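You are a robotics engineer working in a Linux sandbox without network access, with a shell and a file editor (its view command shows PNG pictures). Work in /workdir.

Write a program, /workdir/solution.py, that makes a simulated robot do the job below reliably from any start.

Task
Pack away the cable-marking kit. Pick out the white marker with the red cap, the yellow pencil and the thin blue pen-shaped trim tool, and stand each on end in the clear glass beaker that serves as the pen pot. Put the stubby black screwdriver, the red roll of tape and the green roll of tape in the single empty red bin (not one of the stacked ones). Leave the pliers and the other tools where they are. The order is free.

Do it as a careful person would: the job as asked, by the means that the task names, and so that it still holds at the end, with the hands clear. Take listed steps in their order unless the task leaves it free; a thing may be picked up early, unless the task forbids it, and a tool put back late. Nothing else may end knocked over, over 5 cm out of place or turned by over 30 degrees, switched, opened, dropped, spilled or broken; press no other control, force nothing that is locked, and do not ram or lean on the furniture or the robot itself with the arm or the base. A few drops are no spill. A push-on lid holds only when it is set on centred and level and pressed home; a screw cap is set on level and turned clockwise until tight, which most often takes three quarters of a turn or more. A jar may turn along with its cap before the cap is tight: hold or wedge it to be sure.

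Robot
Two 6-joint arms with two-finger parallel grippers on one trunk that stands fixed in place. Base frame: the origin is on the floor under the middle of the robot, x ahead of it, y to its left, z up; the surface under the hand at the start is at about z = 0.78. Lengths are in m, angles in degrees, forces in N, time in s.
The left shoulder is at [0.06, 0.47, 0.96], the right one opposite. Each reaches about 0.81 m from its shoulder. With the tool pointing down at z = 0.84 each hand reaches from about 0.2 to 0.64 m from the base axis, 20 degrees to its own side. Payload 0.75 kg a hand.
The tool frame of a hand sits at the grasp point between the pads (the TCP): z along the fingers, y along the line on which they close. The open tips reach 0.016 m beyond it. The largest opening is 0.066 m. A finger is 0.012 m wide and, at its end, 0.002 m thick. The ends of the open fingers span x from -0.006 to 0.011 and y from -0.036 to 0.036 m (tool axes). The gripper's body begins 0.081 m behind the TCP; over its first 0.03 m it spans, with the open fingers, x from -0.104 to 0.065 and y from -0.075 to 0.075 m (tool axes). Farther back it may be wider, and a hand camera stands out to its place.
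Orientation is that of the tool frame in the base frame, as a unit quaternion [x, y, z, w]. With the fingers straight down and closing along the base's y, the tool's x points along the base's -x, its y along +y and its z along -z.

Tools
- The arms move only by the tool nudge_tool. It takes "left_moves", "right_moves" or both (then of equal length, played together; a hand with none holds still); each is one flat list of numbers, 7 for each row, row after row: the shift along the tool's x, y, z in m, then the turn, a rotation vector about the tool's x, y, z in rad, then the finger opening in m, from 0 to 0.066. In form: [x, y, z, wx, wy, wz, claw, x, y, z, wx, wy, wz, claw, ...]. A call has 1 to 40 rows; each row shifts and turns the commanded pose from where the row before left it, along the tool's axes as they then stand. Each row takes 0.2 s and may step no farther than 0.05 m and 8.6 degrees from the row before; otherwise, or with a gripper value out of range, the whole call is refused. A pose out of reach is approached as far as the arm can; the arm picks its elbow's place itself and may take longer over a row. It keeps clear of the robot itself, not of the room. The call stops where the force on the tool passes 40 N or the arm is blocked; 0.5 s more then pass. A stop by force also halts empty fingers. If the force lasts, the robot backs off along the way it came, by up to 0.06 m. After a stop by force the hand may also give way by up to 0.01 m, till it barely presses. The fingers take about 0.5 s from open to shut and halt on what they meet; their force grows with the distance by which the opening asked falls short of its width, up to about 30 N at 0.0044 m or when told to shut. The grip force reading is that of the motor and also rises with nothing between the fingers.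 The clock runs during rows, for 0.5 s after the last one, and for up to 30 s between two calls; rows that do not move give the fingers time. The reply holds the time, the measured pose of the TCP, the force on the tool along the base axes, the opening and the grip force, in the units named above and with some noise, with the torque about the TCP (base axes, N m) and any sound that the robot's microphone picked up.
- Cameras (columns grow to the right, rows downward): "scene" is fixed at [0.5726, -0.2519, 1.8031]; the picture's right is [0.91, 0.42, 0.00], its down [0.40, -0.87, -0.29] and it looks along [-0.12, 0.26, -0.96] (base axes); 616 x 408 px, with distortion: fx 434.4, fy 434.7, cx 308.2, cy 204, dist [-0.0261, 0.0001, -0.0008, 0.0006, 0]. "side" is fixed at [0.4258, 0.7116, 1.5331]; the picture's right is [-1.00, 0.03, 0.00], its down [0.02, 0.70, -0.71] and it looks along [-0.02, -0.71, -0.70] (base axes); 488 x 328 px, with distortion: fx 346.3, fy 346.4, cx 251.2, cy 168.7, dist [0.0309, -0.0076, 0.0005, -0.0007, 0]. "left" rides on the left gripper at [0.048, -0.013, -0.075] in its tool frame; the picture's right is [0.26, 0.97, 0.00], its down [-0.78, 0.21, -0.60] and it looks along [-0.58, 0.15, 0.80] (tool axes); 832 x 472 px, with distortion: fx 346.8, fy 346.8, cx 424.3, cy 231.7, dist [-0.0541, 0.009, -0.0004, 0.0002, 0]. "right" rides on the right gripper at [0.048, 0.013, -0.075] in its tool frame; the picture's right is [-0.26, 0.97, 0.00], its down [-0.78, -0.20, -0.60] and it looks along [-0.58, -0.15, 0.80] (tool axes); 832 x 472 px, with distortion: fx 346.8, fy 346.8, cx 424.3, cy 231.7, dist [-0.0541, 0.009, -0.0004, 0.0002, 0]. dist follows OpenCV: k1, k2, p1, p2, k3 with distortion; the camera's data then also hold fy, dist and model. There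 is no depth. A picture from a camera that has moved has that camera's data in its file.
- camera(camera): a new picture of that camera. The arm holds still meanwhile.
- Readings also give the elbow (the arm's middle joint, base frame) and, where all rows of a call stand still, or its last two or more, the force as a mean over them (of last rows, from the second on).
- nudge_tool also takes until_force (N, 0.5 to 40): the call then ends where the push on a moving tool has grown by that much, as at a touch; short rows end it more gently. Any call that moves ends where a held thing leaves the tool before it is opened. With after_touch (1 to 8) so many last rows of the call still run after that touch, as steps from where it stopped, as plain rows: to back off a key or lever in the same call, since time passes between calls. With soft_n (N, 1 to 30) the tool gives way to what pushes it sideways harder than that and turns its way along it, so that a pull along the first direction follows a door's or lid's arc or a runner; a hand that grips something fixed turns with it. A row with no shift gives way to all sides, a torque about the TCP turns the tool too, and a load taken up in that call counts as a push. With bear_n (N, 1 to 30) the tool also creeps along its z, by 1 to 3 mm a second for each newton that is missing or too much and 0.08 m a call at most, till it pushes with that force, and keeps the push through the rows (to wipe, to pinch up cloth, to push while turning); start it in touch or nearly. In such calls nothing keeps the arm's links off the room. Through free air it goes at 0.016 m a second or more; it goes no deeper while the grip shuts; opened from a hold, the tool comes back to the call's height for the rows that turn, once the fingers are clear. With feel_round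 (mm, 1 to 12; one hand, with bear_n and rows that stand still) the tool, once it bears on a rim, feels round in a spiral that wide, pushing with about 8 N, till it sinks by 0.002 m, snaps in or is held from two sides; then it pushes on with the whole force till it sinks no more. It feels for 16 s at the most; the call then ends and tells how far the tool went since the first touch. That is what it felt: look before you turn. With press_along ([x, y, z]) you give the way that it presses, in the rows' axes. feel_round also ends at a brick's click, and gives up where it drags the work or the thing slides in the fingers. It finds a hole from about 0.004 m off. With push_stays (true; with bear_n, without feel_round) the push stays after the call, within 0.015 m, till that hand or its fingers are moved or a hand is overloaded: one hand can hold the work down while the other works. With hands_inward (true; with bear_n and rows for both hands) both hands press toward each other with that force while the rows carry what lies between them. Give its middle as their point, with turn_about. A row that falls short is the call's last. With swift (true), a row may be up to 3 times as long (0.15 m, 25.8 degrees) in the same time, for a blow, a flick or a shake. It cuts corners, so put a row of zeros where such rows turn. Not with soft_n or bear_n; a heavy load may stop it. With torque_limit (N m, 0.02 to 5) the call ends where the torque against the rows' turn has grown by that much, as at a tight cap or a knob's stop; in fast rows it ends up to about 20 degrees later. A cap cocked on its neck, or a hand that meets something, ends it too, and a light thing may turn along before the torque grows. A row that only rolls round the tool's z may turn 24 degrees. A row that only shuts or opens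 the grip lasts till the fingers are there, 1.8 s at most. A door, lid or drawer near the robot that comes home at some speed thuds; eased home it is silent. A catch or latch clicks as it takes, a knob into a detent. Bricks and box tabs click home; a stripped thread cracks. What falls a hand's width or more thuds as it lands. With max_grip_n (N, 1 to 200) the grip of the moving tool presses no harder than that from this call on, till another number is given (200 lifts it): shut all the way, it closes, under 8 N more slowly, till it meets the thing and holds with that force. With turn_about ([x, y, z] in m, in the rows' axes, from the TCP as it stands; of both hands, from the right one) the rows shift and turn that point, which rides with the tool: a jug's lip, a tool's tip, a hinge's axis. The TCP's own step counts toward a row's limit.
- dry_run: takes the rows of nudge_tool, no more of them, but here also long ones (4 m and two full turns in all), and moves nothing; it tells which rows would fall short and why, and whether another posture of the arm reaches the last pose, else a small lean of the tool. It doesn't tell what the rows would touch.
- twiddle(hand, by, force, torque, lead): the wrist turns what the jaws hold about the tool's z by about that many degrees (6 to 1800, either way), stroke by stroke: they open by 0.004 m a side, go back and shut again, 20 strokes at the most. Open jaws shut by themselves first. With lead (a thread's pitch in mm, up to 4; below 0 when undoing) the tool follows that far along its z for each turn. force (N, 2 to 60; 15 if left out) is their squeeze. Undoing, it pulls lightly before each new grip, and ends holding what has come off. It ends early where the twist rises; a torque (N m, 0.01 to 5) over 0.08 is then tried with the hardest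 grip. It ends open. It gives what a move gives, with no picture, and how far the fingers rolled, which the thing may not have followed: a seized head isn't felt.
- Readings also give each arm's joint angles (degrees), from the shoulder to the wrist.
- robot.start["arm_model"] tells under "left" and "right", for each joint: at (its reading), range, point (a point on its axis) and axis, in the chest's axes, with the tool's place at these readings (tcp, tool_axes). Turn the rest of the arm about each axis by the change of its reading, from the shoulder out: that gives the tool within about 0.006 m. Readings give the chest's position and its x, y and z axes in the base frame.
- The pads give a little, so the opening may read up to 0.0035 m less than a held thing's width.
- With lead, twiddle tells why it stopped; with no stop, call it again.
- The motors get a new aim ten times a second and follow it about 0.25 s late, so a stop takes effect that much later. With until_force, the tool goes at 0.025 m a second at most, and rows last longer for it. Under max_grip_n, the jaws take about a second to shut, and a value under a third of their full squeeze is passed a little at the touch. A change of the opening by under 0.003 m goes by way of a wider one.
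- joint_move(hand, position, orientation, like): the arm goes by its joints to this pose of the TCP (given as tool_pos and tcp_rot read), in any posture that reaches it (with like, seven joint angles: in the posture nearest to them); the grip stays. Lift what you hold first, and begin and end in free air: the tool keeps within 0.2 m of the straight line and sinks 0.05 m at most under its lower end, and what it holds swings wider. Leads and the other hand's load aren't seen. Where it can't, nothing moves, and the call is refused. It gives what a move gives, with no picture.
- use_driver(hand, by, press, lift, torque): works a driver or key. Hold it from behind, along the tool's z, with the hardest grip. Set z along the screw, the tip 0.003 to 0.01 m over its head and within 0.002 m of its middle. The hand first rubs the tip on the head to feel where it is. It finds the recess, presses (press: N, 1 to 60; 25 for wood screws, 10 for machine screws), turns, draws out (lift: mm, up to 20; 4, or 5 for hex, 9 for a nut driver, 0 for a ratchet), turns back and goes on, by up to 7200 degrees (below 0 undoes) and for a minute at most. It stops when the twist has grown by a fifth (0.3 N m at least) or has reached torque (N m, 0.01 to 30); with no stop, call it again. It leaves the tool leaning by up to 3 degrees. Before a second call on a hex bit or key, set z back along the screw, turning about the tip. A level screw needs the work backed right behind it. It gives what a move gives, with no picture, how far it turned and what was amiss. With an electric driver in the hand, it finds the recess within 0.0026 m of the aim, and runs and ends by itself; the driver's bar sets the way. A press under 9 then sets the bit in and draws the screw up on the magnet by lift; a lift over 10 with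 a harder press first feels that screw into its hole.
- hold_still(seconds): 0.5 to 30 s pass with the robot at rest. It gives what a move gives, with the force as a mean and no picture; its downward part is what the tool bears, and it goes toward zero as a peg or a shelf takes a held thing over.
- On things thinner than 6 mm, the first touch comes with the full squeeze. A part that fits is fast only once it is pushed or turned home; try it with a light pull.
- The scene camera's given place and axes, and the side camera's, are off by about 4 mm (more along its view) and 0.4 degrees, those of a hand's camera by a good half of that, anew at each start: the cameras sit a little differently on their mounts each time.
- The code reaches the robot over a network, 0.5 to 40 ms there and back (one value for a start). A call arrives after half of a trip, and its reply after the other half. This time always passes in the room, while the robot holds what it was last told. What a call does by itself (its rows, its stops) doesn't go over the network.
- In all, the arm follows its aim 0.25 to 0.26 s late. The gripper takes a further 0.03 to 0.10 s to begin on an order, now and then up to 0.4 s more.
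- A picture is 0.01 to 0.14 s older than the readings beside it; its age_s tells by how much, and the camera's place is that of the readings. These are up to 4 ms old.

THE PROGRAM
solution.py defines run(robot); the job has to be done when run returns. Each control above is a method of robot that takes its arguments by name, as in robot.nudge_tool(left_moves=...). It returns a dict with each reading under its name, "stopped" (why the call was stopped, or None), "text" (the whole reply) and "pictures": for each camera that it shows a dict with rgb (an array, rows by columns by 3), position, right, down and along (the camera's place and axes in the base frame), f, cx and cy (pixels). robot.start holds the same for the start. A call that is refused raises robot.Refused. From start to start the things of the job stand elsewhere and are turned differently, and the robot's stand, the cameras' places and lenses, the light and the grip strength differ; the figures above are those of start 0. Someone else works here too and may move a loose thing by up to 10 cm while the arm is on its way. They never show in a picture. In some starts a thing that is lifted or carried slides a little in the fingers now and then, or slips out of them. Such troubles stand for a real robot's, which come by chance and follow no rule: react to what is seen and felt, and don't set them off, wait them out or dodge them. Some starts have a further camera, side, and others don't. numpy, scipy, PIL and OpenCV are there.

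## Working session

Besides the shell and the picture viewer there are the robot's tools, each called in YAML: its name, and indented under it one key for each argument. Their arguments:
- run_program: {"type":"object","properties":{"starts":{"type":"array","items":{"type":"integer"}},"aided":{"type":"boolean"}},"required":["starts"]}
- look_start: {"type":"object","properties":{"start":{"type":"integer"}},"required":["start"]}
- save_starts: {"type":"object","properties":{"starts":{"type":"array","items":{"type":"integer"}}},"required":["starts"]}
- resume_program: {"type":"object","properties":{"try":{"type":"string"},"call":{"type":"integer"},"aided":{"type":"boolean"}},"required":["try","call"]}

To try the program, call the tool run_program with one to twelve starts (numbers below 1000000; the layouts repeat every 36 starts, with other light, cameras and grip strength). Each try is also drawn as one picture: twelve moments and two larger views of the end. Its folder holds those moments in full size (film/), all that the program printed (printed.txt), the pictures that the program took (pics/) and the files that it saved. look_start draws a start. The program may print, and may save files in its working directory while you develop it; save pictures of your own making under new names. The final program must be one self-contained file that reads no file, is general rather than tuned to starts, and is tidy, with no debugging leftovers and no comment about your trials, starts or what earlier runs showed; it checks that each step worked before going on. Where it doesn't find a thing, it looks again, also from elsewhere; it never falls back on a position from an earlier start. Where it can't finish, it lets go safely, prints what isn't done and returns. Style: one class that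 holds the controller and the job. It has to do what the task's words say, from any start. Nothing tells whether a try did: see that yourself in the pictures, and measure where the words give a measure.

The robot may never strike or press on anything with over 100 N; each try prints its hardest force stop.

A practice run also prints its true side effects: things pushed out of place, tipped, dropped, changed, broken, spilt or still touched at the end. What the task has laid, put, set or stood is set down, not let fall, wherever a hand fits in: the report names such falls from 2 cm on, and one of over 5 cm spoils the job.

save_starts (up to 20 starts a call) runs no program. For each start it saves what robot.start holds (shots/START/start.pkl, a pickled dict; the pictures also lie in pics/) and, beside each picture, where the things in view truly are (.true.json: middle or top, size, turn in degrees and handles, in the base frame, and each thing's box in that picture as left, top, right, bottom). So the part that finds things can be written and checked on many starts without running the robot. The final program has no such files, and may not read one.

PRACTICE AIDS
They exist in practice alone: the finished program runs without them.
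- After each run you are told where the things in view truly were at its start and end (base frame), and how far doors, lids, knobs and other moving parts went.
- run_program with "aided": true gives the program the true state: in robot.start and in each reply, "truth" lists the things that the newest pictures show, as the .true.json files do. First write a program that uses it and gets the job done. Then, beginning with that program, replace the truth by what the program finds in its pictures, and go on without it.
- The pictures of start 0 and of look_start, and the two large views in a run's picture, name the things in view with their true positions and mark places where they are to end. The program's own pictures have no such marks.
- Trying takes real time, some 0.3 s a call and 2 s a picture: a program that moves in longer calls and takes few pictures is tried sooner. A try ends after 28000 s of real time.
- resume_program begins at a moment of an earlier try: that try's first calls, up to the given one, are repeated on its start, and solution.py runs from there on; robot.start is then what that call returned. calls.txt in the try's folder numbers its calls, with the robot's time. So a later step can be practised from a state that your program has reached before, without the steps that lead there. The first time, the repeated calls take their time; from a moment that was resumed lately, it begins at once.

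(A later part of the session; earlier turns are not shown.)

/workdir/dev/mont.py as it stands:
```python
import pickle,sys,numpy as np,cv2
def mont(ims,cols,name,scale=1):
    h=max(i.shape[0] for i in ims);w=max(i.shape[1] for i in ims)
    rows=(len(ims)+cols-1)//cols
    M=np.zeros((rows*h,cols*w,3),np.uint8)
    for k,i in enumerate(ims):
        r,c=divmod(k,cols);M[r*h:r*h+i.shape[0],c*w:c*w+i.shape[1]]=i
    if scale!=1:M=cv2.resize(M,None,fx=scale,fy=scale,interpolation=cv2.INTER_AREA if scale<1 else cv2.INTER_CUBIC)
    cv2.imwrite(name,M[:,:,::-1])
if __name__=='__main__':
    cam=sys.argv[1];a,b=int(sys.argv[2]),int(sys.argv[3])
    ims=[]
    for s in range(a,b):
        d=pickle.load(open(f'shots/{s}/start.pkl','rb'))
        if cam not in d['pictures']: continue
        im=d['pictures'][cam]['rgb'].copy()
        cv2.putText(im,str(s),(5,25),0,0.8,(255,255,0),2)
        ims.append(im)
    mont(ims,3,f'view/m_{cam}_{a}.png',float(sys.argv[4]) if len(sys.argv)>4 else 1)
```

```bash
cd /workdir; ls runs/003_start0 runs/003_start0/pics | head -60; cut -c1-260 runs/003_start0/printed.txt | head -150
```

```text
runs/003_start0:
calls.txt
film
film.png
log.pkl
pics
printed.txt
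solution.py

runs/003_start0/pics:
000_left.json
000_left.png
000_right.json
000_right.png
000_scene.json
000_scene.png
000_side.json
000_side.png
004_scene.json
004_scene.png
006_left.json
006_left.png
008_left.json
008_left.png
011_left.json
011_left.png
013_left.json
013_left.png
016_left.json
016_left.png
018_left.json
018_left.png
021_left.json
021_left.png
023_left.json
023_left.png
026_left.json
026_left.png
029_left.json
029_left.png
031_left.json
031_left.png
034_left.json
034_left.png
036_left.json
036_left.png
037_side.json
037_side.png
038_scene.json
038_scene.png
050_left.json
050_left.png
right n 13 t 3.2 real 4.28 err mm [ 1.3 -0.6 -0.9] deg [0.92 0.34 0.23] F [10.5, 1.5, 5.1] w 0.066 None []
time_s: 3.2
left_tool_pos: [0.3059, 0.1791, 1.0989]
left_tcp_rot: [-0.001, 1.0, 0.003, -0.004]
left_force: [-2.3, 1.6, -2.2]
left_ft_torque: [-0.13, -0.23, 0.07]
left_gripper_width: 0.0657
left_gripper_force: 0.1
left_joint angles: [49.7, 5.2, 0.0, 76.1, 0.2, 99.3, 49.8]
left_elbow: [0.1154, 0.4035, 1.2539]
right_tool_pos: [0.2213, -0.4506, 1.0491]
right_tcp_rot: [-0.002, 1.0, 0.008, -0.003]
right_force: [10.5, 1.5, 5.1]
right_ft_torque: [-0.03, -0.3, -0.03]
right_gripper_width: 0.066
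right_gripper_force: 0.1
right_joint angles: [5.7, -37.6, 0.0, 124.8, 0.9, 93.2, 5.5]
right_elbow: [-0.0751, -0.4854, 1.2322]
right joints allow a turn about the tool's z of: [170.0, -180.0]
chest position: [0.0001, -0.0001, 0.9601]
chest axes: [[1.0, 0.0, 0.0], [0.0, 1.0, 0.0], [0.0, 0.0, 1.0]]
left n 10 t 5.7 real 3.00 err mm [ 2.9 -1.5 -2. ] deg [-0.46  0.34 -0.11] F [8.8, -1.6, 5.7] w 0.0657 None []
cam scene real 1.71 None ['scene']
taken dict_keys(['stopped', 'text', 'taken', 'truth', 'pictures'])
left n 10 t 8.4 real 3.95 err mm [0.5 1.6 2.6] deg [-0.34  0.23  0.11] F [-10.8, 10.4, -5.7] w 0.0657 None []
cam left real 1.83 None ['left']
left n 3 t 9.7 real 2.06 err mm [ 2.1 -1.7  6.3] deg [-0.57 -0.11  0.11] F [1.8, -1.3, 5.7] w 0.0657 None []
cam left real 1.79 None ['left']
left n 6 t 11.7 real 2.01 err mm [-1.3 -0.2 -0.3] deg [-0.23  0.34  0.11] F [-17.0, 8.1, -3.1] w 0.0657 None []
cam left real 2.11 None ['left']
left n 9 t 14.2 real 3.55 err mm [ 0.  -0.8 -0.6] deg [-0.41  0.03  0.  ] F [-5.5, 2.8, 0.2] w 0.0657 None []
cam left real 1.82 None ['left']
left n 22 t 19.3 real 4.83 err mm [-1.4  0.2 -2.4] deg [-0.24  0.41  0.32] F [-11.9, 6.5, -2.7] w 0.0657 None []
cam left real 2.59 None ['left']
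left n 10 t 22.1 real 3.86 err mm [  0.2  -1.1 -12.1] deg [ 0.14  1.8  -0.09] F [15.2, -6.9, -1.5] w 0.0657 None []
cam left real 1.77 None ['left']
left n 10 t 24.8 real 2.41 err mm [2.1 2.4 2.4] deg [ 0.01 -0.26  0.1 ] F [-14.3, 23.9, -6.9] w 0.0657 None []
cam left real 2.20 None ['left']
left n 12 t 27.9 real 4.67 err mm [-2.8 -2.9 -0.7] deg [-0.23  1.05 -0.18] F [-19.3, 8.7, -0.1] w 0.0657 None []
cam left real 1.66 None ['left']
left n 8 t 30.3 real 1.87 err mm [ -0.6  -2.2 -14.6] deg [-0.09  1.14  0.11] F [13.6, -6.6, -2.6] w 0.0657 None []
cam left real 2.10 None ['left']
left n 6 t 32.0 real 2.64 err mm [ 0.4 -3.3 -6.7] deg [-0.34  1.6  -0.57] F [13.2, -3.2, -2.8] w 0.0657 None []
left n 1 t 33.3 real 1.83 err mm [-0.8 -2.1 -7.2] deg [-0.57  1.49 -0.34] F [8.9, -2.3, -2.4] w 0.045 None []
cam left real 1.70 None ['left']
left n 1 t 34.6 real 1.87 err mm [-0.8 -2.1 -7.1] deg [-0.57  1.49  0.11] F [5.1, -1.8, -3.5] w 0.0302 None []
cam left real 1.70 None ['left']
left n 1 t 36.0 real 1.66 err mm [-0.8 -2.1 -6.9] deg [-0.57  1.49  0.11] F [5.8, -1.0, -4.0] w 0.015 None []
cam left real 2.09 None ['left']
left n 1 t 37.3 real 1.90 err mm [-0.7 -2.  -6.7] deg [-0.57  1.38  0.11] F [5.1, -1.9, -4.5] w 0.0003 None []
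cam left real 1.64 None ['left']
cam side real 0.80 None ['side']
cam scene real 1.13 None ['scene']
left n 4 t 39.1 real 1.96 err mm [ 2.9 -3.3  3.8] deg [-0.69 -0.11  0.23] F [1.7, 0.0, 5.5] w 0.02 None []
left n 1 t 40.2 real 1.56 err mm [ 2.7 -4.2  2.9] deg [-0.69 -0.11  0.23] F [2.7, 1.1, 6.2] w 0.02 None []
left n 1 t 41.3 real 1.57 err mm [ 3.3 -4.3  3.3] deg [-0.69 -0.23  0.23] F [2.8, 0.0, 6.4] w 0.02 None []
left n 1 t 42.4 real 1.59 err mm [ 3.1 -4.2  3.2] deg [-0.69 -0.11  0.23] F [2.9, -0.3, 5.9] w 0.02 None []
left n 1 t 43.5 real 2.40 err mm [ 2.1 -3.8  2.9] deg [-0.69 -0.11  0.  ] F [3.0, -0.6, 5.9] w 0.02 None []
left n 1 t 44.6 real 1.87 err mm [ 2.  -3.8  5.7] deg [-0.8  -0.23  0.11] F [1.2, -1.0, 14.7] w 0.02 None []
left n 1 t 45.7 real 1.91 err mm [ 2.2 -3.7 10.4] deg [-0.8  -0.34  0.11] F [-5.0, 0.8, 27.4] w 0.02 None []
left n 1 t 46.8 real 1.98 err mm [ 2.5 -3.5 15.2] deg [-0.8  -0.46  0.23] F [-9.0, 1.5, 37.9] w 0.0201 None []
left n 1 t 47.7 real 1.59 err mm [ 2.1 -3.6 20.7] deg [-0.8  -0.46  0.46] F [2.8, -1.0, 3.7] w 0.0201 stopped in row 2 (left hand): the force on the tool passed its limit at 46 N (the readings are from after the stop); the commanded pose is now the measured on
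cam left real 2.13 None ['left']
left n 5 t 49.2 real 1.84 err mm [-2.  -2.4 12.5] deg [-0.46  0.69  0.23] F [-0.2, -0.1, -8.9] w 0.0201 None []
left n 13 t 50.2 real 1.03 err mm [ -1.6  -2.2 143.4] deg [-0.46  0.69  0.34] F [-1.0, 0.0, -1.1] w 0.0201 stopped in row 2 (left hand): the force on the tool changed by as much as was asked; the commanded pose now lies on the row's line, as far along as the t
time_s: 50.2
left_tool_pos: [0.3984, 0.3978, 0.9134]
left_tcp_rot: [-0.003, 1.0, -0.004, -0.006]
left_force: [-1.0, 0.0, -1.1]
left_ft_torque: [-0.06, -0.38, 0.0]
left_gripper_width: 0.0201
left_gripper_force: 0.0
left_joint angles: [11.6, 4.6, 0.0, 113.5, 0.7, 62.5, 11.5]
left_elbow: [0.1411, 0.4521, 1.2532]
right_tool_pos: [0.2188, -0.452, 1.0486]
right_tcp_rot: [0.002, 1.0, 0.01, -0.004]
right_force: [-0.4, 2.2, 1.4]
right_ft_torque: [-0.07, -0.01, 0.0]
right_gripper_width: 0.066
right_gripper_force: 0.1
right_joint angles: [5.1, -38.2, 0.0, 125.2, 1.1, 93.3, 5.3]
right_elbow: [-0.0745, -0.4826, 1.2319]
left joints allow a turn about the tool's z of: [180.0, -160.0]
chest position: [0.0002, -0.0001, 0.9601]
chest axes: [[1.0, 0.0, 0.0], [0.0, 1.0, 0.0], [0.0, 0.0, 1.0]]
stops so far: 1, the hardest at 46 N
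stopped in row 2 (left hand): the force on the tool changed by as much as was asked; the commanded pose now lies on the row's line, as far along as the tool got
time_s: 51.4
left_tool_pos: [0.3984, 0.3978, 0.9134]
left_tcp_rot: [-0.003, 1.0, -0.004, -0.006]
left_force: [-1.5, -0.8, -2.9]
left_mean force: [-0.91, 0.1, -1.45]
left_ft_torque: [-0.04, -0.35, -0.01]
left_gripper_width: 0.0201
left_gripper_force: 0.0
left_joint angles: [11.6, 4.6, 0.0, 113.5, 0.7, 62.5, 11.5]
left_elbow: [0.1411, 0.4521, 1.2532]
right_tool_pos: [0.2188, -0.452, 1.0486]
right_tcp_rot: [0.002, 1.0, 0.01, -0.004]
right_force: [-0.3, 0.5, -0.1]
right_mean force: [-0.1, 1.71, 0.33]
right_ft_torque: [-0.05, 0.03, -0.02]
right_gripper_width: 0.066
right_gripper_force: 0.1
right_joint angles: [5.1, -38.2, 0.0, 125.2, 1.2, 93.3, 5.3]
right_elbow: [-0.0745, -0.4826, 1.2319]
left joints allow a turn about the tool's z of: [180.0, -160.0]
chest position: [0.0002, -0.0001, 0.9601]
chest axes: [[1.0, 0.0, 0.0], [0.0, 1.0, 0.0], [0.0, 0.0, 1.0]]
stops so far: 1, the hardest at 46 N
time_s: 52.2
left_tool_pos: [0.3981, 0.4001, 0.9625]
left_tcp_rot: [-0.003, 1.0, -0.003, -0.018]
left_force: [-0.3, -0.9, -8.4]
left_ft_torque: [-0.12, -0.22, 0.03]
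left_gripper_width: 0.0201
left_gripper_force: 0.1
left_joint angles: [11.3, 1.6, 0.0, 107.1, 0.8, 73.4, 11.3]
left_elbow: [0.1289, 0.4576, 1.2596]
right_tool_pos: [0.2188, -0.452, 1.0486]
right_tcp_rot: [0.002, 1.0, 0.01, -0.004]
right_force: [-0.1, 0.9, 0.5]
right_ft_torque: [-0.09, 0.02, 0.03]
right_gripper_width: 0.066
right_gripper_force: 0.0
right_joint angles: [5.1, -38.2, 0.0, 125.2, 1.2, 93.3, 5.3]
right_elbow: [-0.0745, -0.4826, 1.2319]
left joints allow a turn about the tool's z of: [180.0, -160.0]
chest position: [0.0002, -0.0001, 0.9601]
chest axes: [[1.0, 0.0, 0.0], [0.0, 1.0, 0.0], [0.0, 0.0, 1.0]]
stops so far: 1, the hardest at 46 N
{'stopped': None, 'text': 'left hand would fall short: row 1 (row 1: the arm is stretched; short by 0.278 m and 0.0 degrees; no clear posture reaches the last pose from here)', 'left hand would fall short': 'row 1 (row 1: the arm is stretched; short by 0.278 m
```

View /workdir/runs/003_start0/film.png

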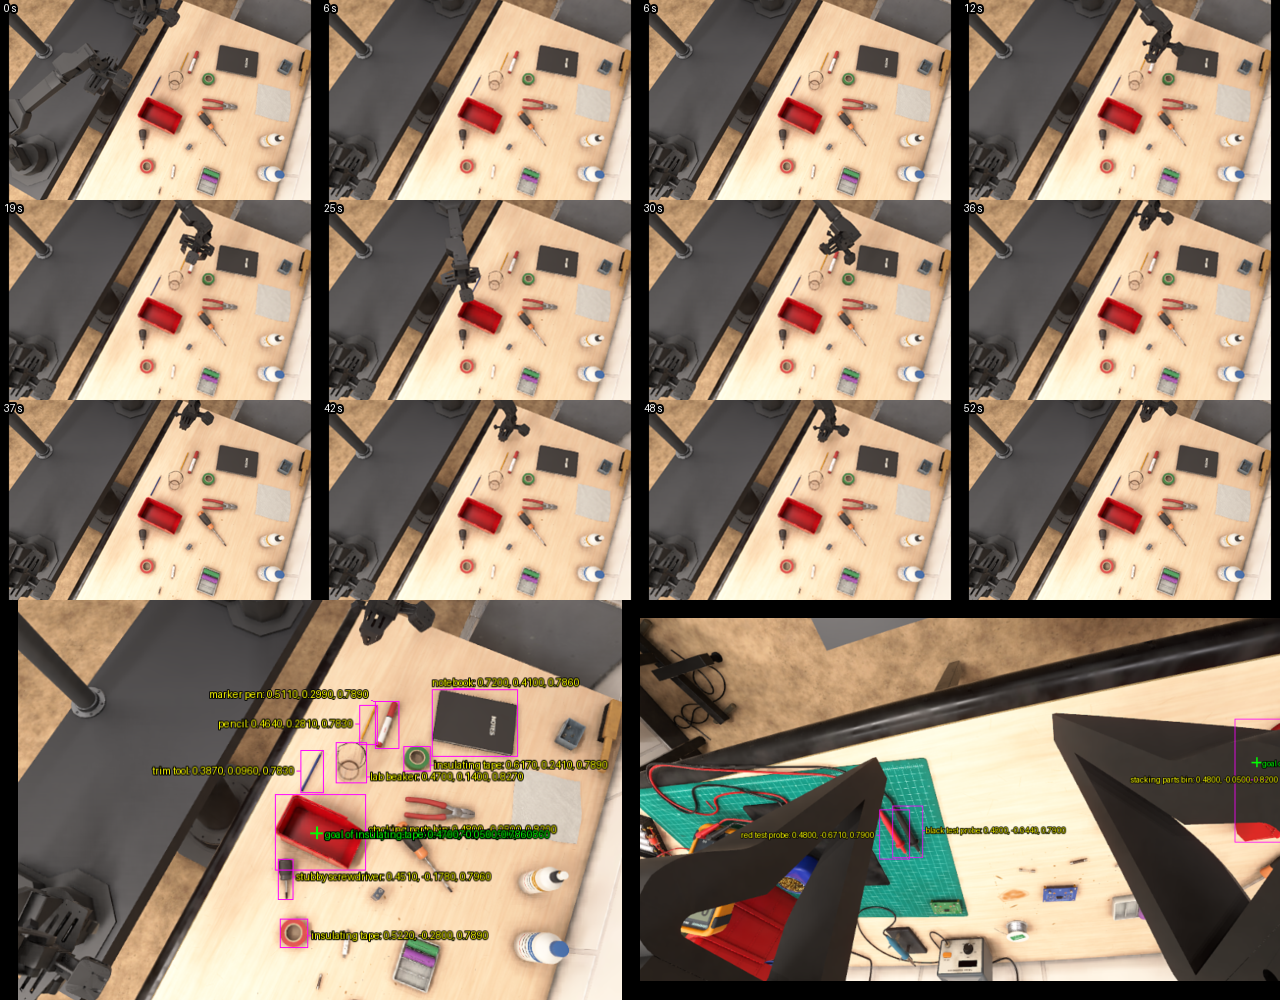

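```bash
cd /workdir; python3 - <<'E'
import pickle,sys
sys.path.insert(0,'dev')
from mont import mont
L=pickle.load(open('runs/003_start0/log.pkl','rb'))
ims=[r['pictures'][c]['rgb'] for k,r,c in L if k=='cam' and c=='left']
print(len(ims))
mont(ims[:12],3,'view/tour.png',0.75)
print([r for k,r,c in L if k=='cam' and c=='left'][0]['truth'][:2])
E
```

```text
14
[{'name': 'marker pen', 'centre': [0.511, 0.299, 0.789], 'size': [0.135, 0.02, 0.018], 'yaw': 94.0, 'tilt': 0, 'foot_top_z': [0.78, 0.798]}, {'name': 'lab beaker', 'centre': [0.47, 0.14, 0.827], 'size': [0.075, 0.071, 0.095], 'yaw': -11.0, 'tilt': 0, 'foot_top_z': [0.78, 0.875]}]
```

View /workdir/view/tour.png

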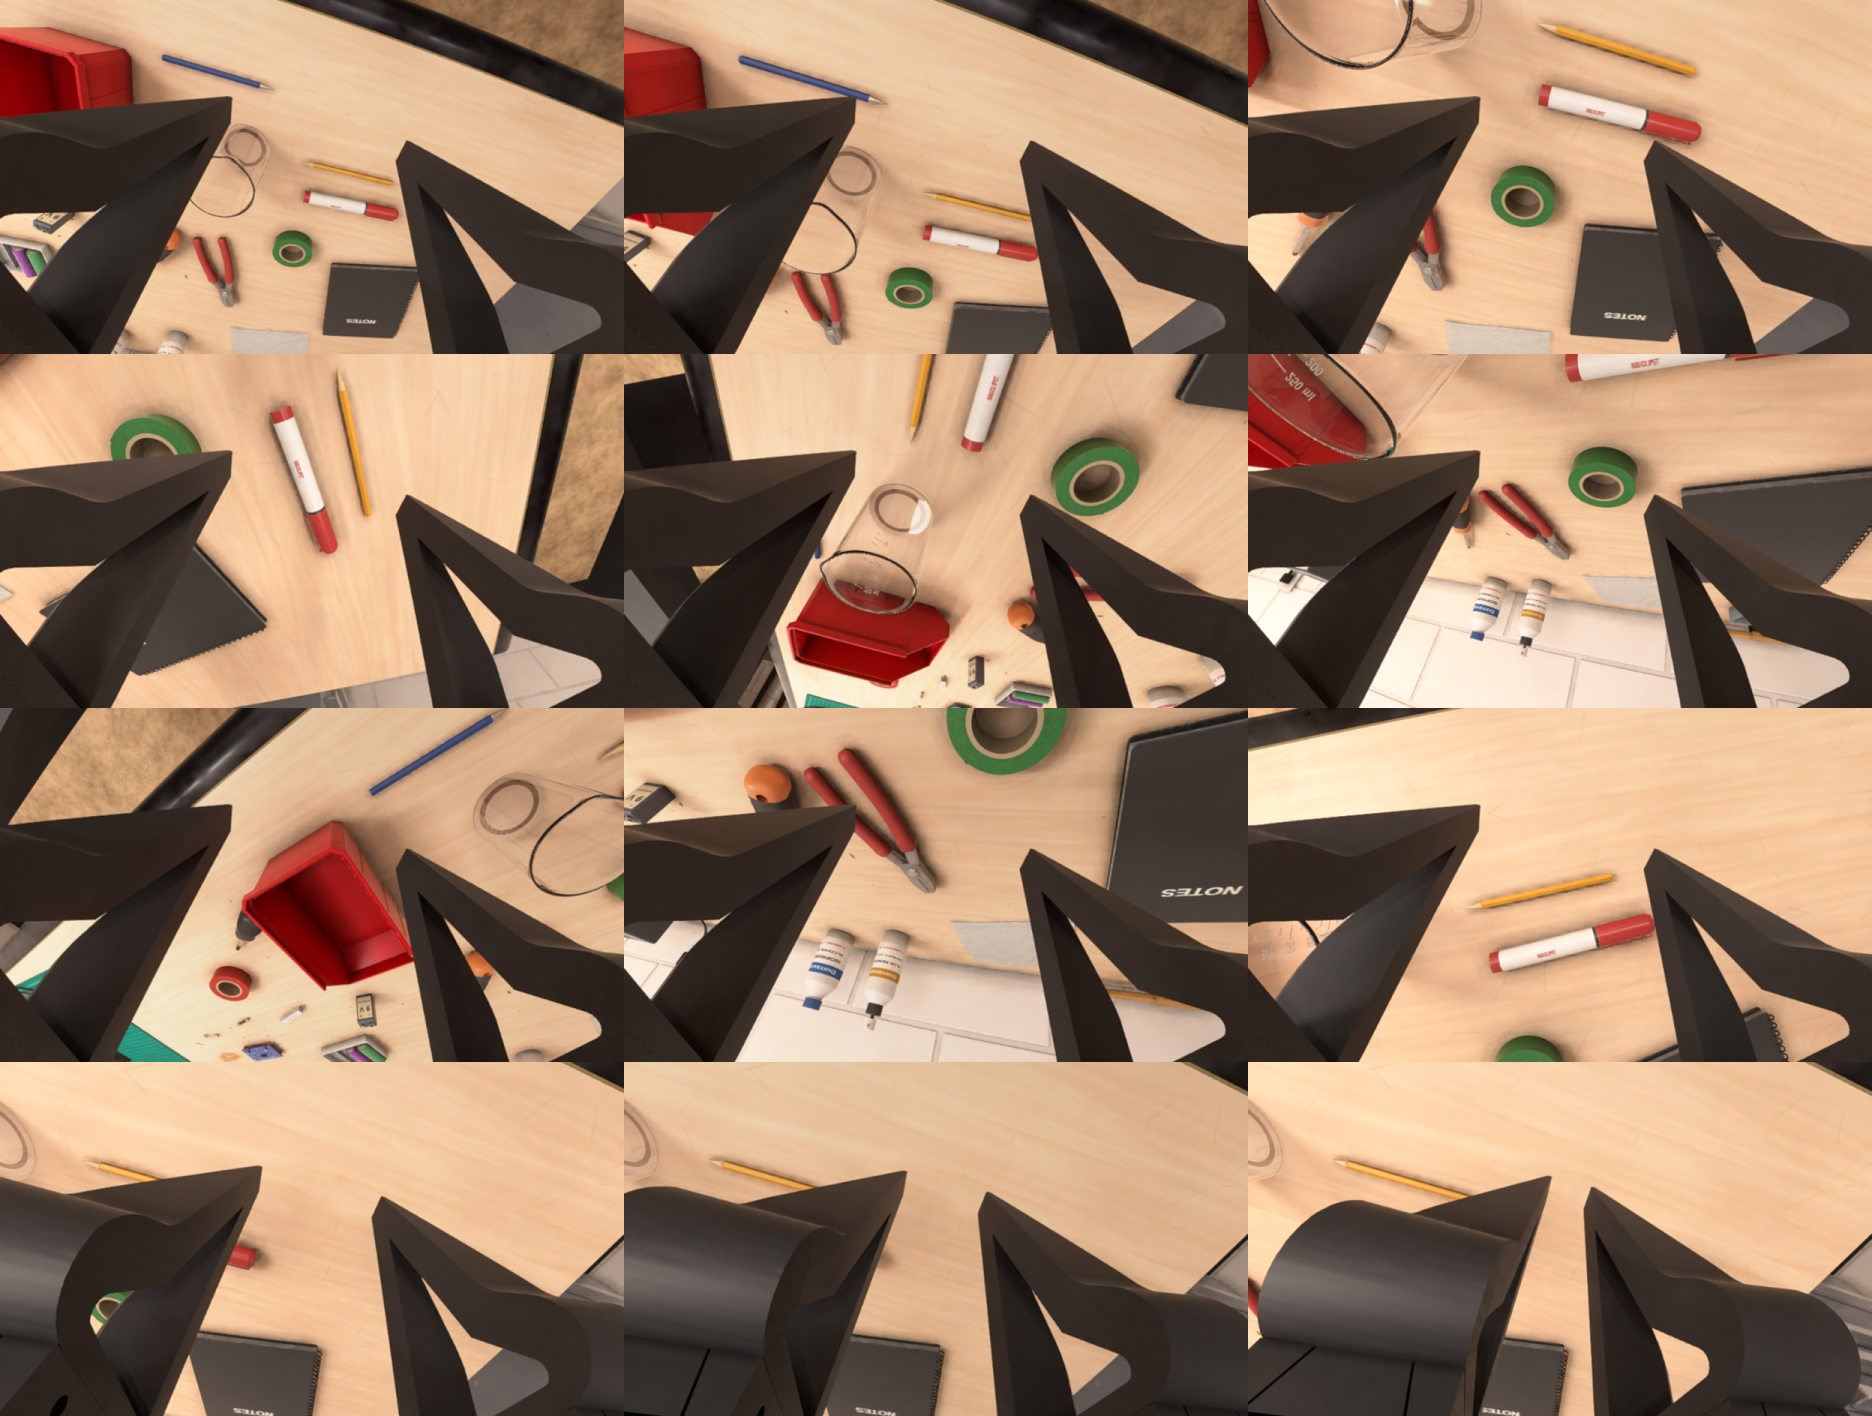

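```bash
cd /workdir; cat > dev/fitbox.py <<'E'
import pickle,json,numpy as np,cv2
from scipy.spatial.transform import Rotation as Rot
from scipy.optimize import least_squares
np.set_printoptions(precision=2,suppress=True,linewidth=200)
def proj(P,pos,Rc,c):
    X=(P-pos)@Rc.T;x=X[:,0]/X[:,2];y=X[:,1]/X[:,2];k1,k2,p1,p2,k3=c['dist'];r2=x*x+y*y;f=1+k1*r2+k2*r2*r2
    return np.c_[c['f']*(x*f+2*p1*x*y+p2*(r2+2*x*x))+c['cx'],c['fy']*(y*f+p1*(r2+2*y*y)+2*p2*x*y)+c['cy']]
def pts(t):
    c=np.array(t['centre']);a=np.linspace(0,2*np.pi,40);n=t['name'];y=np.radians(t['yaw'])
    if n=='insulating tape': return np.array([[c[0]+.031*np.cos(b),c[1]+.031*np.sin(b),z] for b in a for z in(.78,.799)])
    if n in('pencil','trim tool','marker pen'):
        if n!='marker pen': y+=np.pi/2
        L,r=(.0675,.009) if n=='marker pen' else (.06,.003)
        d=np.array([np.cos(y),np.sin(y),0]);e=np.array([-d[1],d[0],0])
        return np.array([c+s*L*d+r*.8*(np.cos(b)*e+np.sin(b)*np.array([0,0,1])) for b in a for s in(-1,1)])
for s in range(40):
    d=pickle.load(open(f'shots/{s}/start.pkl','rb'))
    out=''
    for cam in('left','scene'):
        c=d['pictures'][cam];T=json.load(open(f'shots/{s}/pics/000_{cam}.true.json'))['things']
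        Rc=np.array([c['right'],c['down'],c['along']]);O=[(pts(t),np.array(t['box'])) for t in T if pts(t) is not None]
        pivot=np.array(d['left_tool_pos']) if cam=='left' else c['position']
        def res(x):
            R=Rot.from_rotvec(x[3:]).as_matrix();pos=R@(c['position']-pivot)+pivot+x[:3];r=[]
            for P,b in O:
                u=proj(P,pos,Rc@R.T,c);r+=list(np.r_[u.min(0),u.max(0)]-b)
            return np.r_[r,x[:3]/0.01*.5]
        f=least_squares(res,np.zeros(6),loss='soft_l1',x_scale=[.01]*3+[.03]*3);f=least_squares(res,f.x,loss='cauchy',x_scale=[.01]*3+[.03]*3)
        out+=f"{cam} n{len(O)} {f.x[:3]*1000} {np.degrees(f.x[3:])} med {np.median(abs(f.fun)):.2f}   "
    print(s,out)
E
python3 dev/fitbox.py
```

```text
0 left n5 [-4.46 22.46 -2.03] [-3.84  5.78 -0.44] med 0.46   scene n5 [1.02 4.06 4.8 ] [-0.01 -0.04  0.41] med 0.33   
1 left n5 [ 0.14  6.36 -9.36] [ 2.28 -3.19 -2.86] med 0.47   scene n5 [-0.39  0.24  4.52] [ 0.16  0.18 -0.07] med 0.23   Traceback (most recent call last):
  File "/workdir/dev/fitbox.py", line 21, in <module>
    Rc=np.array([c['right'],c['down'],c['along']]);O=[(pts(t),np.array(t['box'])) for t in T if pts(t) is not None]
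                                                                       ~^^^^^^^
KeyError: 'box'
```

```bash
cd /workdir; sed -i "s/if pts(t) is not None\]/if pts(t) is not None and 'box' in t]/; s/for cam in('left','scene')/for cam in('left','right','scene')/; s/pivot=np.array(d\['left_tool_pos'\]) if cam=='left'/pivot=np.array(d[cam+'_tool_pos']) if cam!='scene'/" dev/fitbox.py; python3 dev/fitbox.py
```

```text
0 left n5 [-4.46 22.46 -2.03] [-3.84  5.78 -0.44] med 0.46   right n4 [-31.48  -1.36 -36.95] [ -1.41 -10.88  -0.11] med 1.63   scene n5 [1.02 4.06 4.8 ] [-0.01 -0.04  0.41] med 0.33   
1 left n5 [ 0.14  6.36 -9.36] [ 2.28 -3.19 -2.86] med 0.47   right n3 [ 211.71 -104.32 -106.84] [14.95 46.97  6.4 ] med 5.34   scene n5 [-0.39  0.24  4.52] [ 0.16  0.18 -0.07] med 0.23   
2 left n3 [ -8.32 -22.97  -9.47] [ 2.43 -0.89 -1.5 ] med 0.42   right n4 [-11.55  17.     0.49] [ 0.08 -3.49 -2.85] med 0.65   scene n5 [0.6  4.31 1.66] [-0.23 -0.02 -0.13] med 0.24   
3 left n4 [  4.07 -36.32  -6.12] [7.85 1.55 1.36] med 0.31   right n4 [ -8.16  -5.25 -17.14] [ 3.01 -4.16 -0.08] med 0.62   scene n5 [ 0.04 -3.68  1.33] [0.23 0.25 0.38] med 0.18   
4 left n4 [-0.16  0.49  3.43] [-1.05 -1.25 -3.51] med 0.31   right n3 [  5.33 -48.63   8.31] [5.8  1.93 1.83] med 0.42   scene n5 [-1.38  0.22 -3.07] [-0.02 -0.14 -0.05] med 0.29   
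5 left n4 [ -4.02 -30.41  -9.99] [ 4.58 -6.17 -2.38] med 0.66   right n4 [ 50.89 -15.81   8.48] [2.07 9.58 7.84] med 0.79   scene n5 [-0.78 -5.59 -3.54] [ 0.32 -0.61 -0.01] med 0.30   
6 left n5 [ -4.47   4.66 -11.97] [ 0.67 -3.29 -0.52] med 0.59   right n4 [-3.25  8.72  7.48] [ 2.73  1.52 -3.38] med 0.59   scene n5 [-0.07 -1.69 -6.24] [-0.05  0.28  0.25] med 0.21   
7 left n5 [ 2.04 19.1   4.25] [-4.19  0.68 -1.58] med 0.95   right n4 [115.42 -25.1   33.83] [ 0.17 20.69  3.4 ] med 1.69   scene n5 [-1.98  5.59  6.56] [-0.59 -0.07  0.44] med 0.32   
8 left n5 [-3.53 -8.49  1.1 ] [-3.15  0.04 -1.2 ] med 0.23   right n4 [ -2.29 -11.36  20.8 ] [2.72 0.57 0.95] med 1.00   scene n5 [-2.65  3.25 -6.32] [-0.02 -0.51  0.67] med 0.29   
9 left n5 [-4.23 12.2   5.02] [-0.25  0.94 -2.55] med 0.49   right n5 [ 21.   -30.89  -3.33] [3.76 5.86 1.66] med 2.17   scene n5 [-2.11 -0.73  1.82] [-0.03 -0.38  0.03] med 0.12   
10 left n4 [-1.41 -6.6  -2.66] [-2.69 -2.11  3.02] med 0.33   right n4 [-12.34 -45.68  -6.58] [ 4.47 -0.28  2.75] med 0.62   scene n5 [-2.83 -1.45 -0.22] [-0.07 -0.15 -0.39] med 0.18   
11 left n4 [ 8.59 13.81  8.54] [ 0.85  4.32 -1.37] med 0.43   right n4 [ -0.13 -80.43  16.56] [8.33 1.15 2.76] med 3.34   scene n5 [ 1.67  5.59 -1.36] [-0.53 -0.    0.21] med 0.29   
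12 left n4 [ 0.94 -1.47 -1.71] [ 0.99 -0.74  2.61] med 0.37   right n3 [69.67 33.09  8.6 ] [-6.06 14.81  7.14] med 1.65   scene n5 [-0.88  2.   -0.46] [ 0.04 -0.57 -0.12] med 0.19   
13 left n4 [-4.28 -1.83  0.47] [ 0.57 -1.36 -1.84] med 0.41   right n4 [-7.17  4.5   6.3 ] [-2.21  0.37 -1.31] med 0.36   scene n5 [ 7.98 -1.21  7.37] [ 0.44 -0.21  0.13] med 0.39   
14 left n5 [-2.81 -7.81 -4.6 ] [-2.64 -0.19 -2.55] med 0.39   right n3 [ 4.1  -0.85  4.81] [ 0.02  2.48 -0.23] med 0.22   scene n5 [-5.8   1.19 -4.73] [ 0.56 -0.09  0.2 ] med 0.21   
15 left n4 [ 3.5  -7.37 -1.55] [ 4.69 -2.84  0.4 ] med 0.37   right n2 [ 354.54   79.59 -143.34] [-20.67  74.95  -6.91] med 0.38   scene n5 [-4.59 -6.43 -8.84] [ 0.24  0.02 -0.01] med 0.23   
16 left n4 [ -7.37  -5.11 -13.98] [-0.13 -0.17  0.6 ] med 0.36   right n3 [-35.97  -1.57 -21.  ] [ 1.28 -5.32 -3.19] med 0.50   scene n5 [-2.77  4.19 -3.53] [ 0.29 -0.61 -0.29] med 0.31   
17 left n4 [ 1.37 13.8  -6.92] [-1.64 -0.29 -1.72] med 0.40   right n3 [-15.29   6.07 -23.56] [ 1.97 -5.43 -1.09] med 0.46   scene n5 [-3.78  6.21 -3.84] [-0.38 -0.27 -0.09] med 0.28   
18 left n4 [ -1.23 -48.91 -12.01] [2.51 2.99 4.77] med 0.60   right n4 [ 55.93 -65.62  36.97] [3.86 8.05 2.73] med 3.28   scene n5 [-0.87  9.81 -0.97] [-0.37  0.44 -0.28] med 0.36   
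19 left n4 [ 3.62 -5.02 -0.02] [ 1.67  2.95 -0.14] med 0.45   right n4 [ 53.43 -54.32 -38.6 ] [16.06 14.38 -1.54] med 2.67   scene n5 [4.74 4.17 0.77] [-0.32 -0.14  0.04] med 0.23   
20 left n4 [ 28.17 108.11  44.05] [-14.28   8.53  -9.55] med 2.20   right n4 [44.84 -7.86 51.42] [-1.84 13.53  3.52] med 2.24   scene n5 [-1.82 -6.53  0.52] [0.5  0.01 0.35] med 0.33   
21 left n4 [-4.99 -8.4  -5.49] [-2.71 -5.91 -8.25] med 0.21   right n4 [  1.96 -10.35  -0.33] [-0.79  2.09  1.34] med 0.30   scene n5 [-11.08   3.48  -5.33] [-0.38 -0.83  0.18] med 0.32   
22 left n4 [ -1.72  -2.8  -10.71] [ 0.31 -0.56  2.45] med 0.54   right n4 [-5.02 10.84 -2.55] [-0.45 -2.07 -0.15] med 0.48   scene n5 [-5.4  -3.04 -2.56] [ 0.3  -0.38 -0.08] med 0.27   
23 left n4 [-4.38  7.94 -9.96] [-1.04  0.37 -2.49] med 0.42   right n4 [-6.17 -7.98 -1.67] [ 0.38 -4.44  0.8 ] med 0.34   scene n5 [ 0.15  1.23 -6.14] [-0.04 -0.15  0.18] med 0.25   
24 left n3 [15.36 80.04  4.67] [-16.01   5.09   0.24] med 0.54   right n3 [-30.06  -4.07 -23.51] [ 4.44 -3.91  0.11] med 0.43   scene n5 [-5.2   2.91 -2.21] [-0.47 -0.4   0.25] med 0.28   
25 left n4 [170.23 -25.33  50.35] [ 5.   31.87 -4.01] med 1.18   right n5 [ 41.16 -32.12   1.43] [ 8.65 14.12 -3.97] med 1.87   scene n5 [ 3.23 -1.03  1.13] [ 0.28  0.29 -0.15] med 0.25   
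26 left n4 [ 0.87 -8.   -4.74] [ 3.18 -1.85  2.28] med 0.40   right n3 [ 41.04 -81.33 -13.46] [7.38 0.28 9.02] med 0.67   scene n5 [-1.2  -1.2  -6.11] [-0.12 -0.06  0.29] med 0.29   
27 left n4 [-0.09  1.45 -5.53] [-1.9  -0.47 -1.04] med 0.30   right n3 [197.2    1.98  31.18] [-1.18 36.16  9.33] med 0.28   scene n5 [ 1.13 -3.44 -0.17] [0.46 0.13 0.04] med 0.23   
28 left n4 [67.95 57.78 47.35] [-8.52 13.42 -2.5 ] med 0.86   right n4 [ 15.87 -57.44   6.79] [3.29 6.75 2.2 ] med 0.65   scene n5 [1.54 3.41 5.26] [ 0.13  0.07 -0.2 ] med 0.26   
29 left n4 [-7.09  0.06 -2.6 ] [-5.33  0.21 -3.96] med 0.27   right n4 [115.1  -37.36  26.01] [ 5.9  20.15  4.78] med 4.68   scene n5 [1.53 5.87 8.8 ] [-0.17  0.01 -0.08] med 0.36   
30 left n5 [-4.08  0.75 -1.8 ] [-0.28  0.75  0.6 ] med 0.36   right n5 [129.83  33.4   58.65] [-5.71 28.02  1.96] med 2.36   scene n5 [6.09 1.87 1.26] [-0.24  0.16 -0.1 ] med 0.31   
31 left n4 [233.04  29.11   0.47] [-9.17 42.71  5.99] med 1.48   right n4 [-26.46 -23.73 -19.92] [ 6.   -5.02  0.29] med 1.00   scene n5 [ 3.34 -8.62  0.16] [ 0.39 -0.14 -0.15] med 0.40   
32 left n4 [ 3.46 11.14  2.08] [-1.19 -2.65 -4.64] med 0.48   right n4 [239.01 -87.56 -44.62] [ 7.93 40.91 -1.93] med 6.25   scene n5 [-3.65  1.77 -1.07] [-0.25 -0.65 -0.04] med 0.19   
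33 left n4 [-0.21  2.01 -7.97] [ 1.13 -0.19 -5.18] med 0.33   right n5 [-12.25   7.6   -5.95] [ 2.92 -0.3  -3.42] med 0.83   scene n5 [-1.8  -0.4  -1.06] [ 0.18 -0.09  0.27] med 0.19   
34 left n4 [ -4.22  -5.57 -12.53] [ 2.72 -6.91  0.47] med 0.44   right n4 [  1.78 -22.9   12.65] [ 2.28 -1.08  5.27] med 6.45   scene n5 [-4.36  0.94  2.2 ] [ 0.01 -0.17 -0.21] med 0.32   
35 left n4 [14.75 14.93  8.3 ] [-5.72  5.34  2.7 ] med 0.75   right n3 [ 20.14 -13.06  10.09] [-0.01  3.05  0.06] med 0.50   scene n5 [-2.15  8.06  3.42] [-0.18 -0.16  0.24] med 0.24   
36 left n4 [ 0.4  -0.79 -3.67] [-0.76  5.69  1.18] med 0.20   right n4 [14.75  0.94  1.71] [-1.83 -2.38  0.49] med 0.71   scene n5 [3.75 5.67 3.94] [-0.37  0.12 -0.13] med 0.29   
37 left n4 [ 5.15 11.38 -3.98] [ 0.69 -2.51 -3.04] med 0.41   right n4 [  6.92 -13.7   33.08] [-1.85  4.11  0.08] med 1.65   scene n5 [ 3.61 -1.94  2.02] [ 0.52  0.3  -0.1 ] med 0.28   
38 left n4 [ -2.48 -28.43  -4.17] [ 2.99  0.15 -1.46] med 0.36   right n4 [-29.3   23.24  -1.61] [-1.09 -5.46 -3.85] med 0.84   scene n5 [-1.12  2.59  0.35] [-0.51  0.09 -0.04] med 0.26   
39 left n4 [-0.7  -5.81 19.73] [1.66 1.91 1.03] med 0.99   right n4 [-23.79 -11.36 -15.51] [ 3.9  -5.58 -0.73] med 0.78   scene n5 [-3.81 -1.46 -1.72] [0.48 0.29 0.05] med 0.27   
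```

```bash
cd /workdir; cat > dev/cam.py <<'E'
import numpy as np,cv2
from scipy.spatial.transform import Rotation as Rot
def proj(P,c,pos=None,Rc=None):
    if pos is None: pos=c['position'];Rc=np.array([c['right'],c['down'],c['along']])
    X=(P-pos)@Rc.T;z=np.maximum(X[...,2],1e-3);x=X[...,0]/z;y=X[...,1]/z;k1,k2,p1,p2,k3=c['dist'];r2=np.minimum(x*x+y*y,4);f=1+k1*r2+k2*r2*r2
    return np.stack([c['f']*(x*f+2*p1*x*y+p2*(r2+2*x*x))+c['cx'],c['fy']*(y*f+p1*(r2+2*y*y)+2*p2*x*y)+c['cy']],-1)
def ortho(c,x0,x1,y0,y1,res,z=0.78,pos=None,Rc=None,img=None):
    X,Y=np.meshgrid(np.arange(x0,x1,res),np.arange(y0,y1,res),indexing='ij')
    u=proj(np.stack([X,Y,np.full_like(X,z)],-1),c,pos,Rc).astype(np.float32)
    return cv2.remap(c['rgb'] if img is None else img,u[...,0],u[...,1],cv2.INTER_CUBIC)
E
python3 - <<'E'
import pickle,sys,cv2,numpy as np
sys.path.insert(0,'dev')
from mont import mont
from cam import *
L=pickle.load(open('runs/003_start0/log.pkl','rb'))
P=[r['pictures'][c] for k,r,c in L if k=='cam']
ims=[]
for p in (P[0],P[1],P[3],P[4]):
    o=ortho(p,0.25,0.75,-0.1,0.5,0.001)
    g=np.log(o.astype(np.float32).mean(2)+5)
    h=cv2.GaussianBlur(g,(0,0),1.2)-cv2.GaussianBlur(g,(0,0),8)
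    ims+=[np.repeat(np.clip(128+h*2500,0,255).astype(np.uint8)[...,None],3,2)]
mont(ims,2,'view/tex.png')
E
```

```text
(no output)
```

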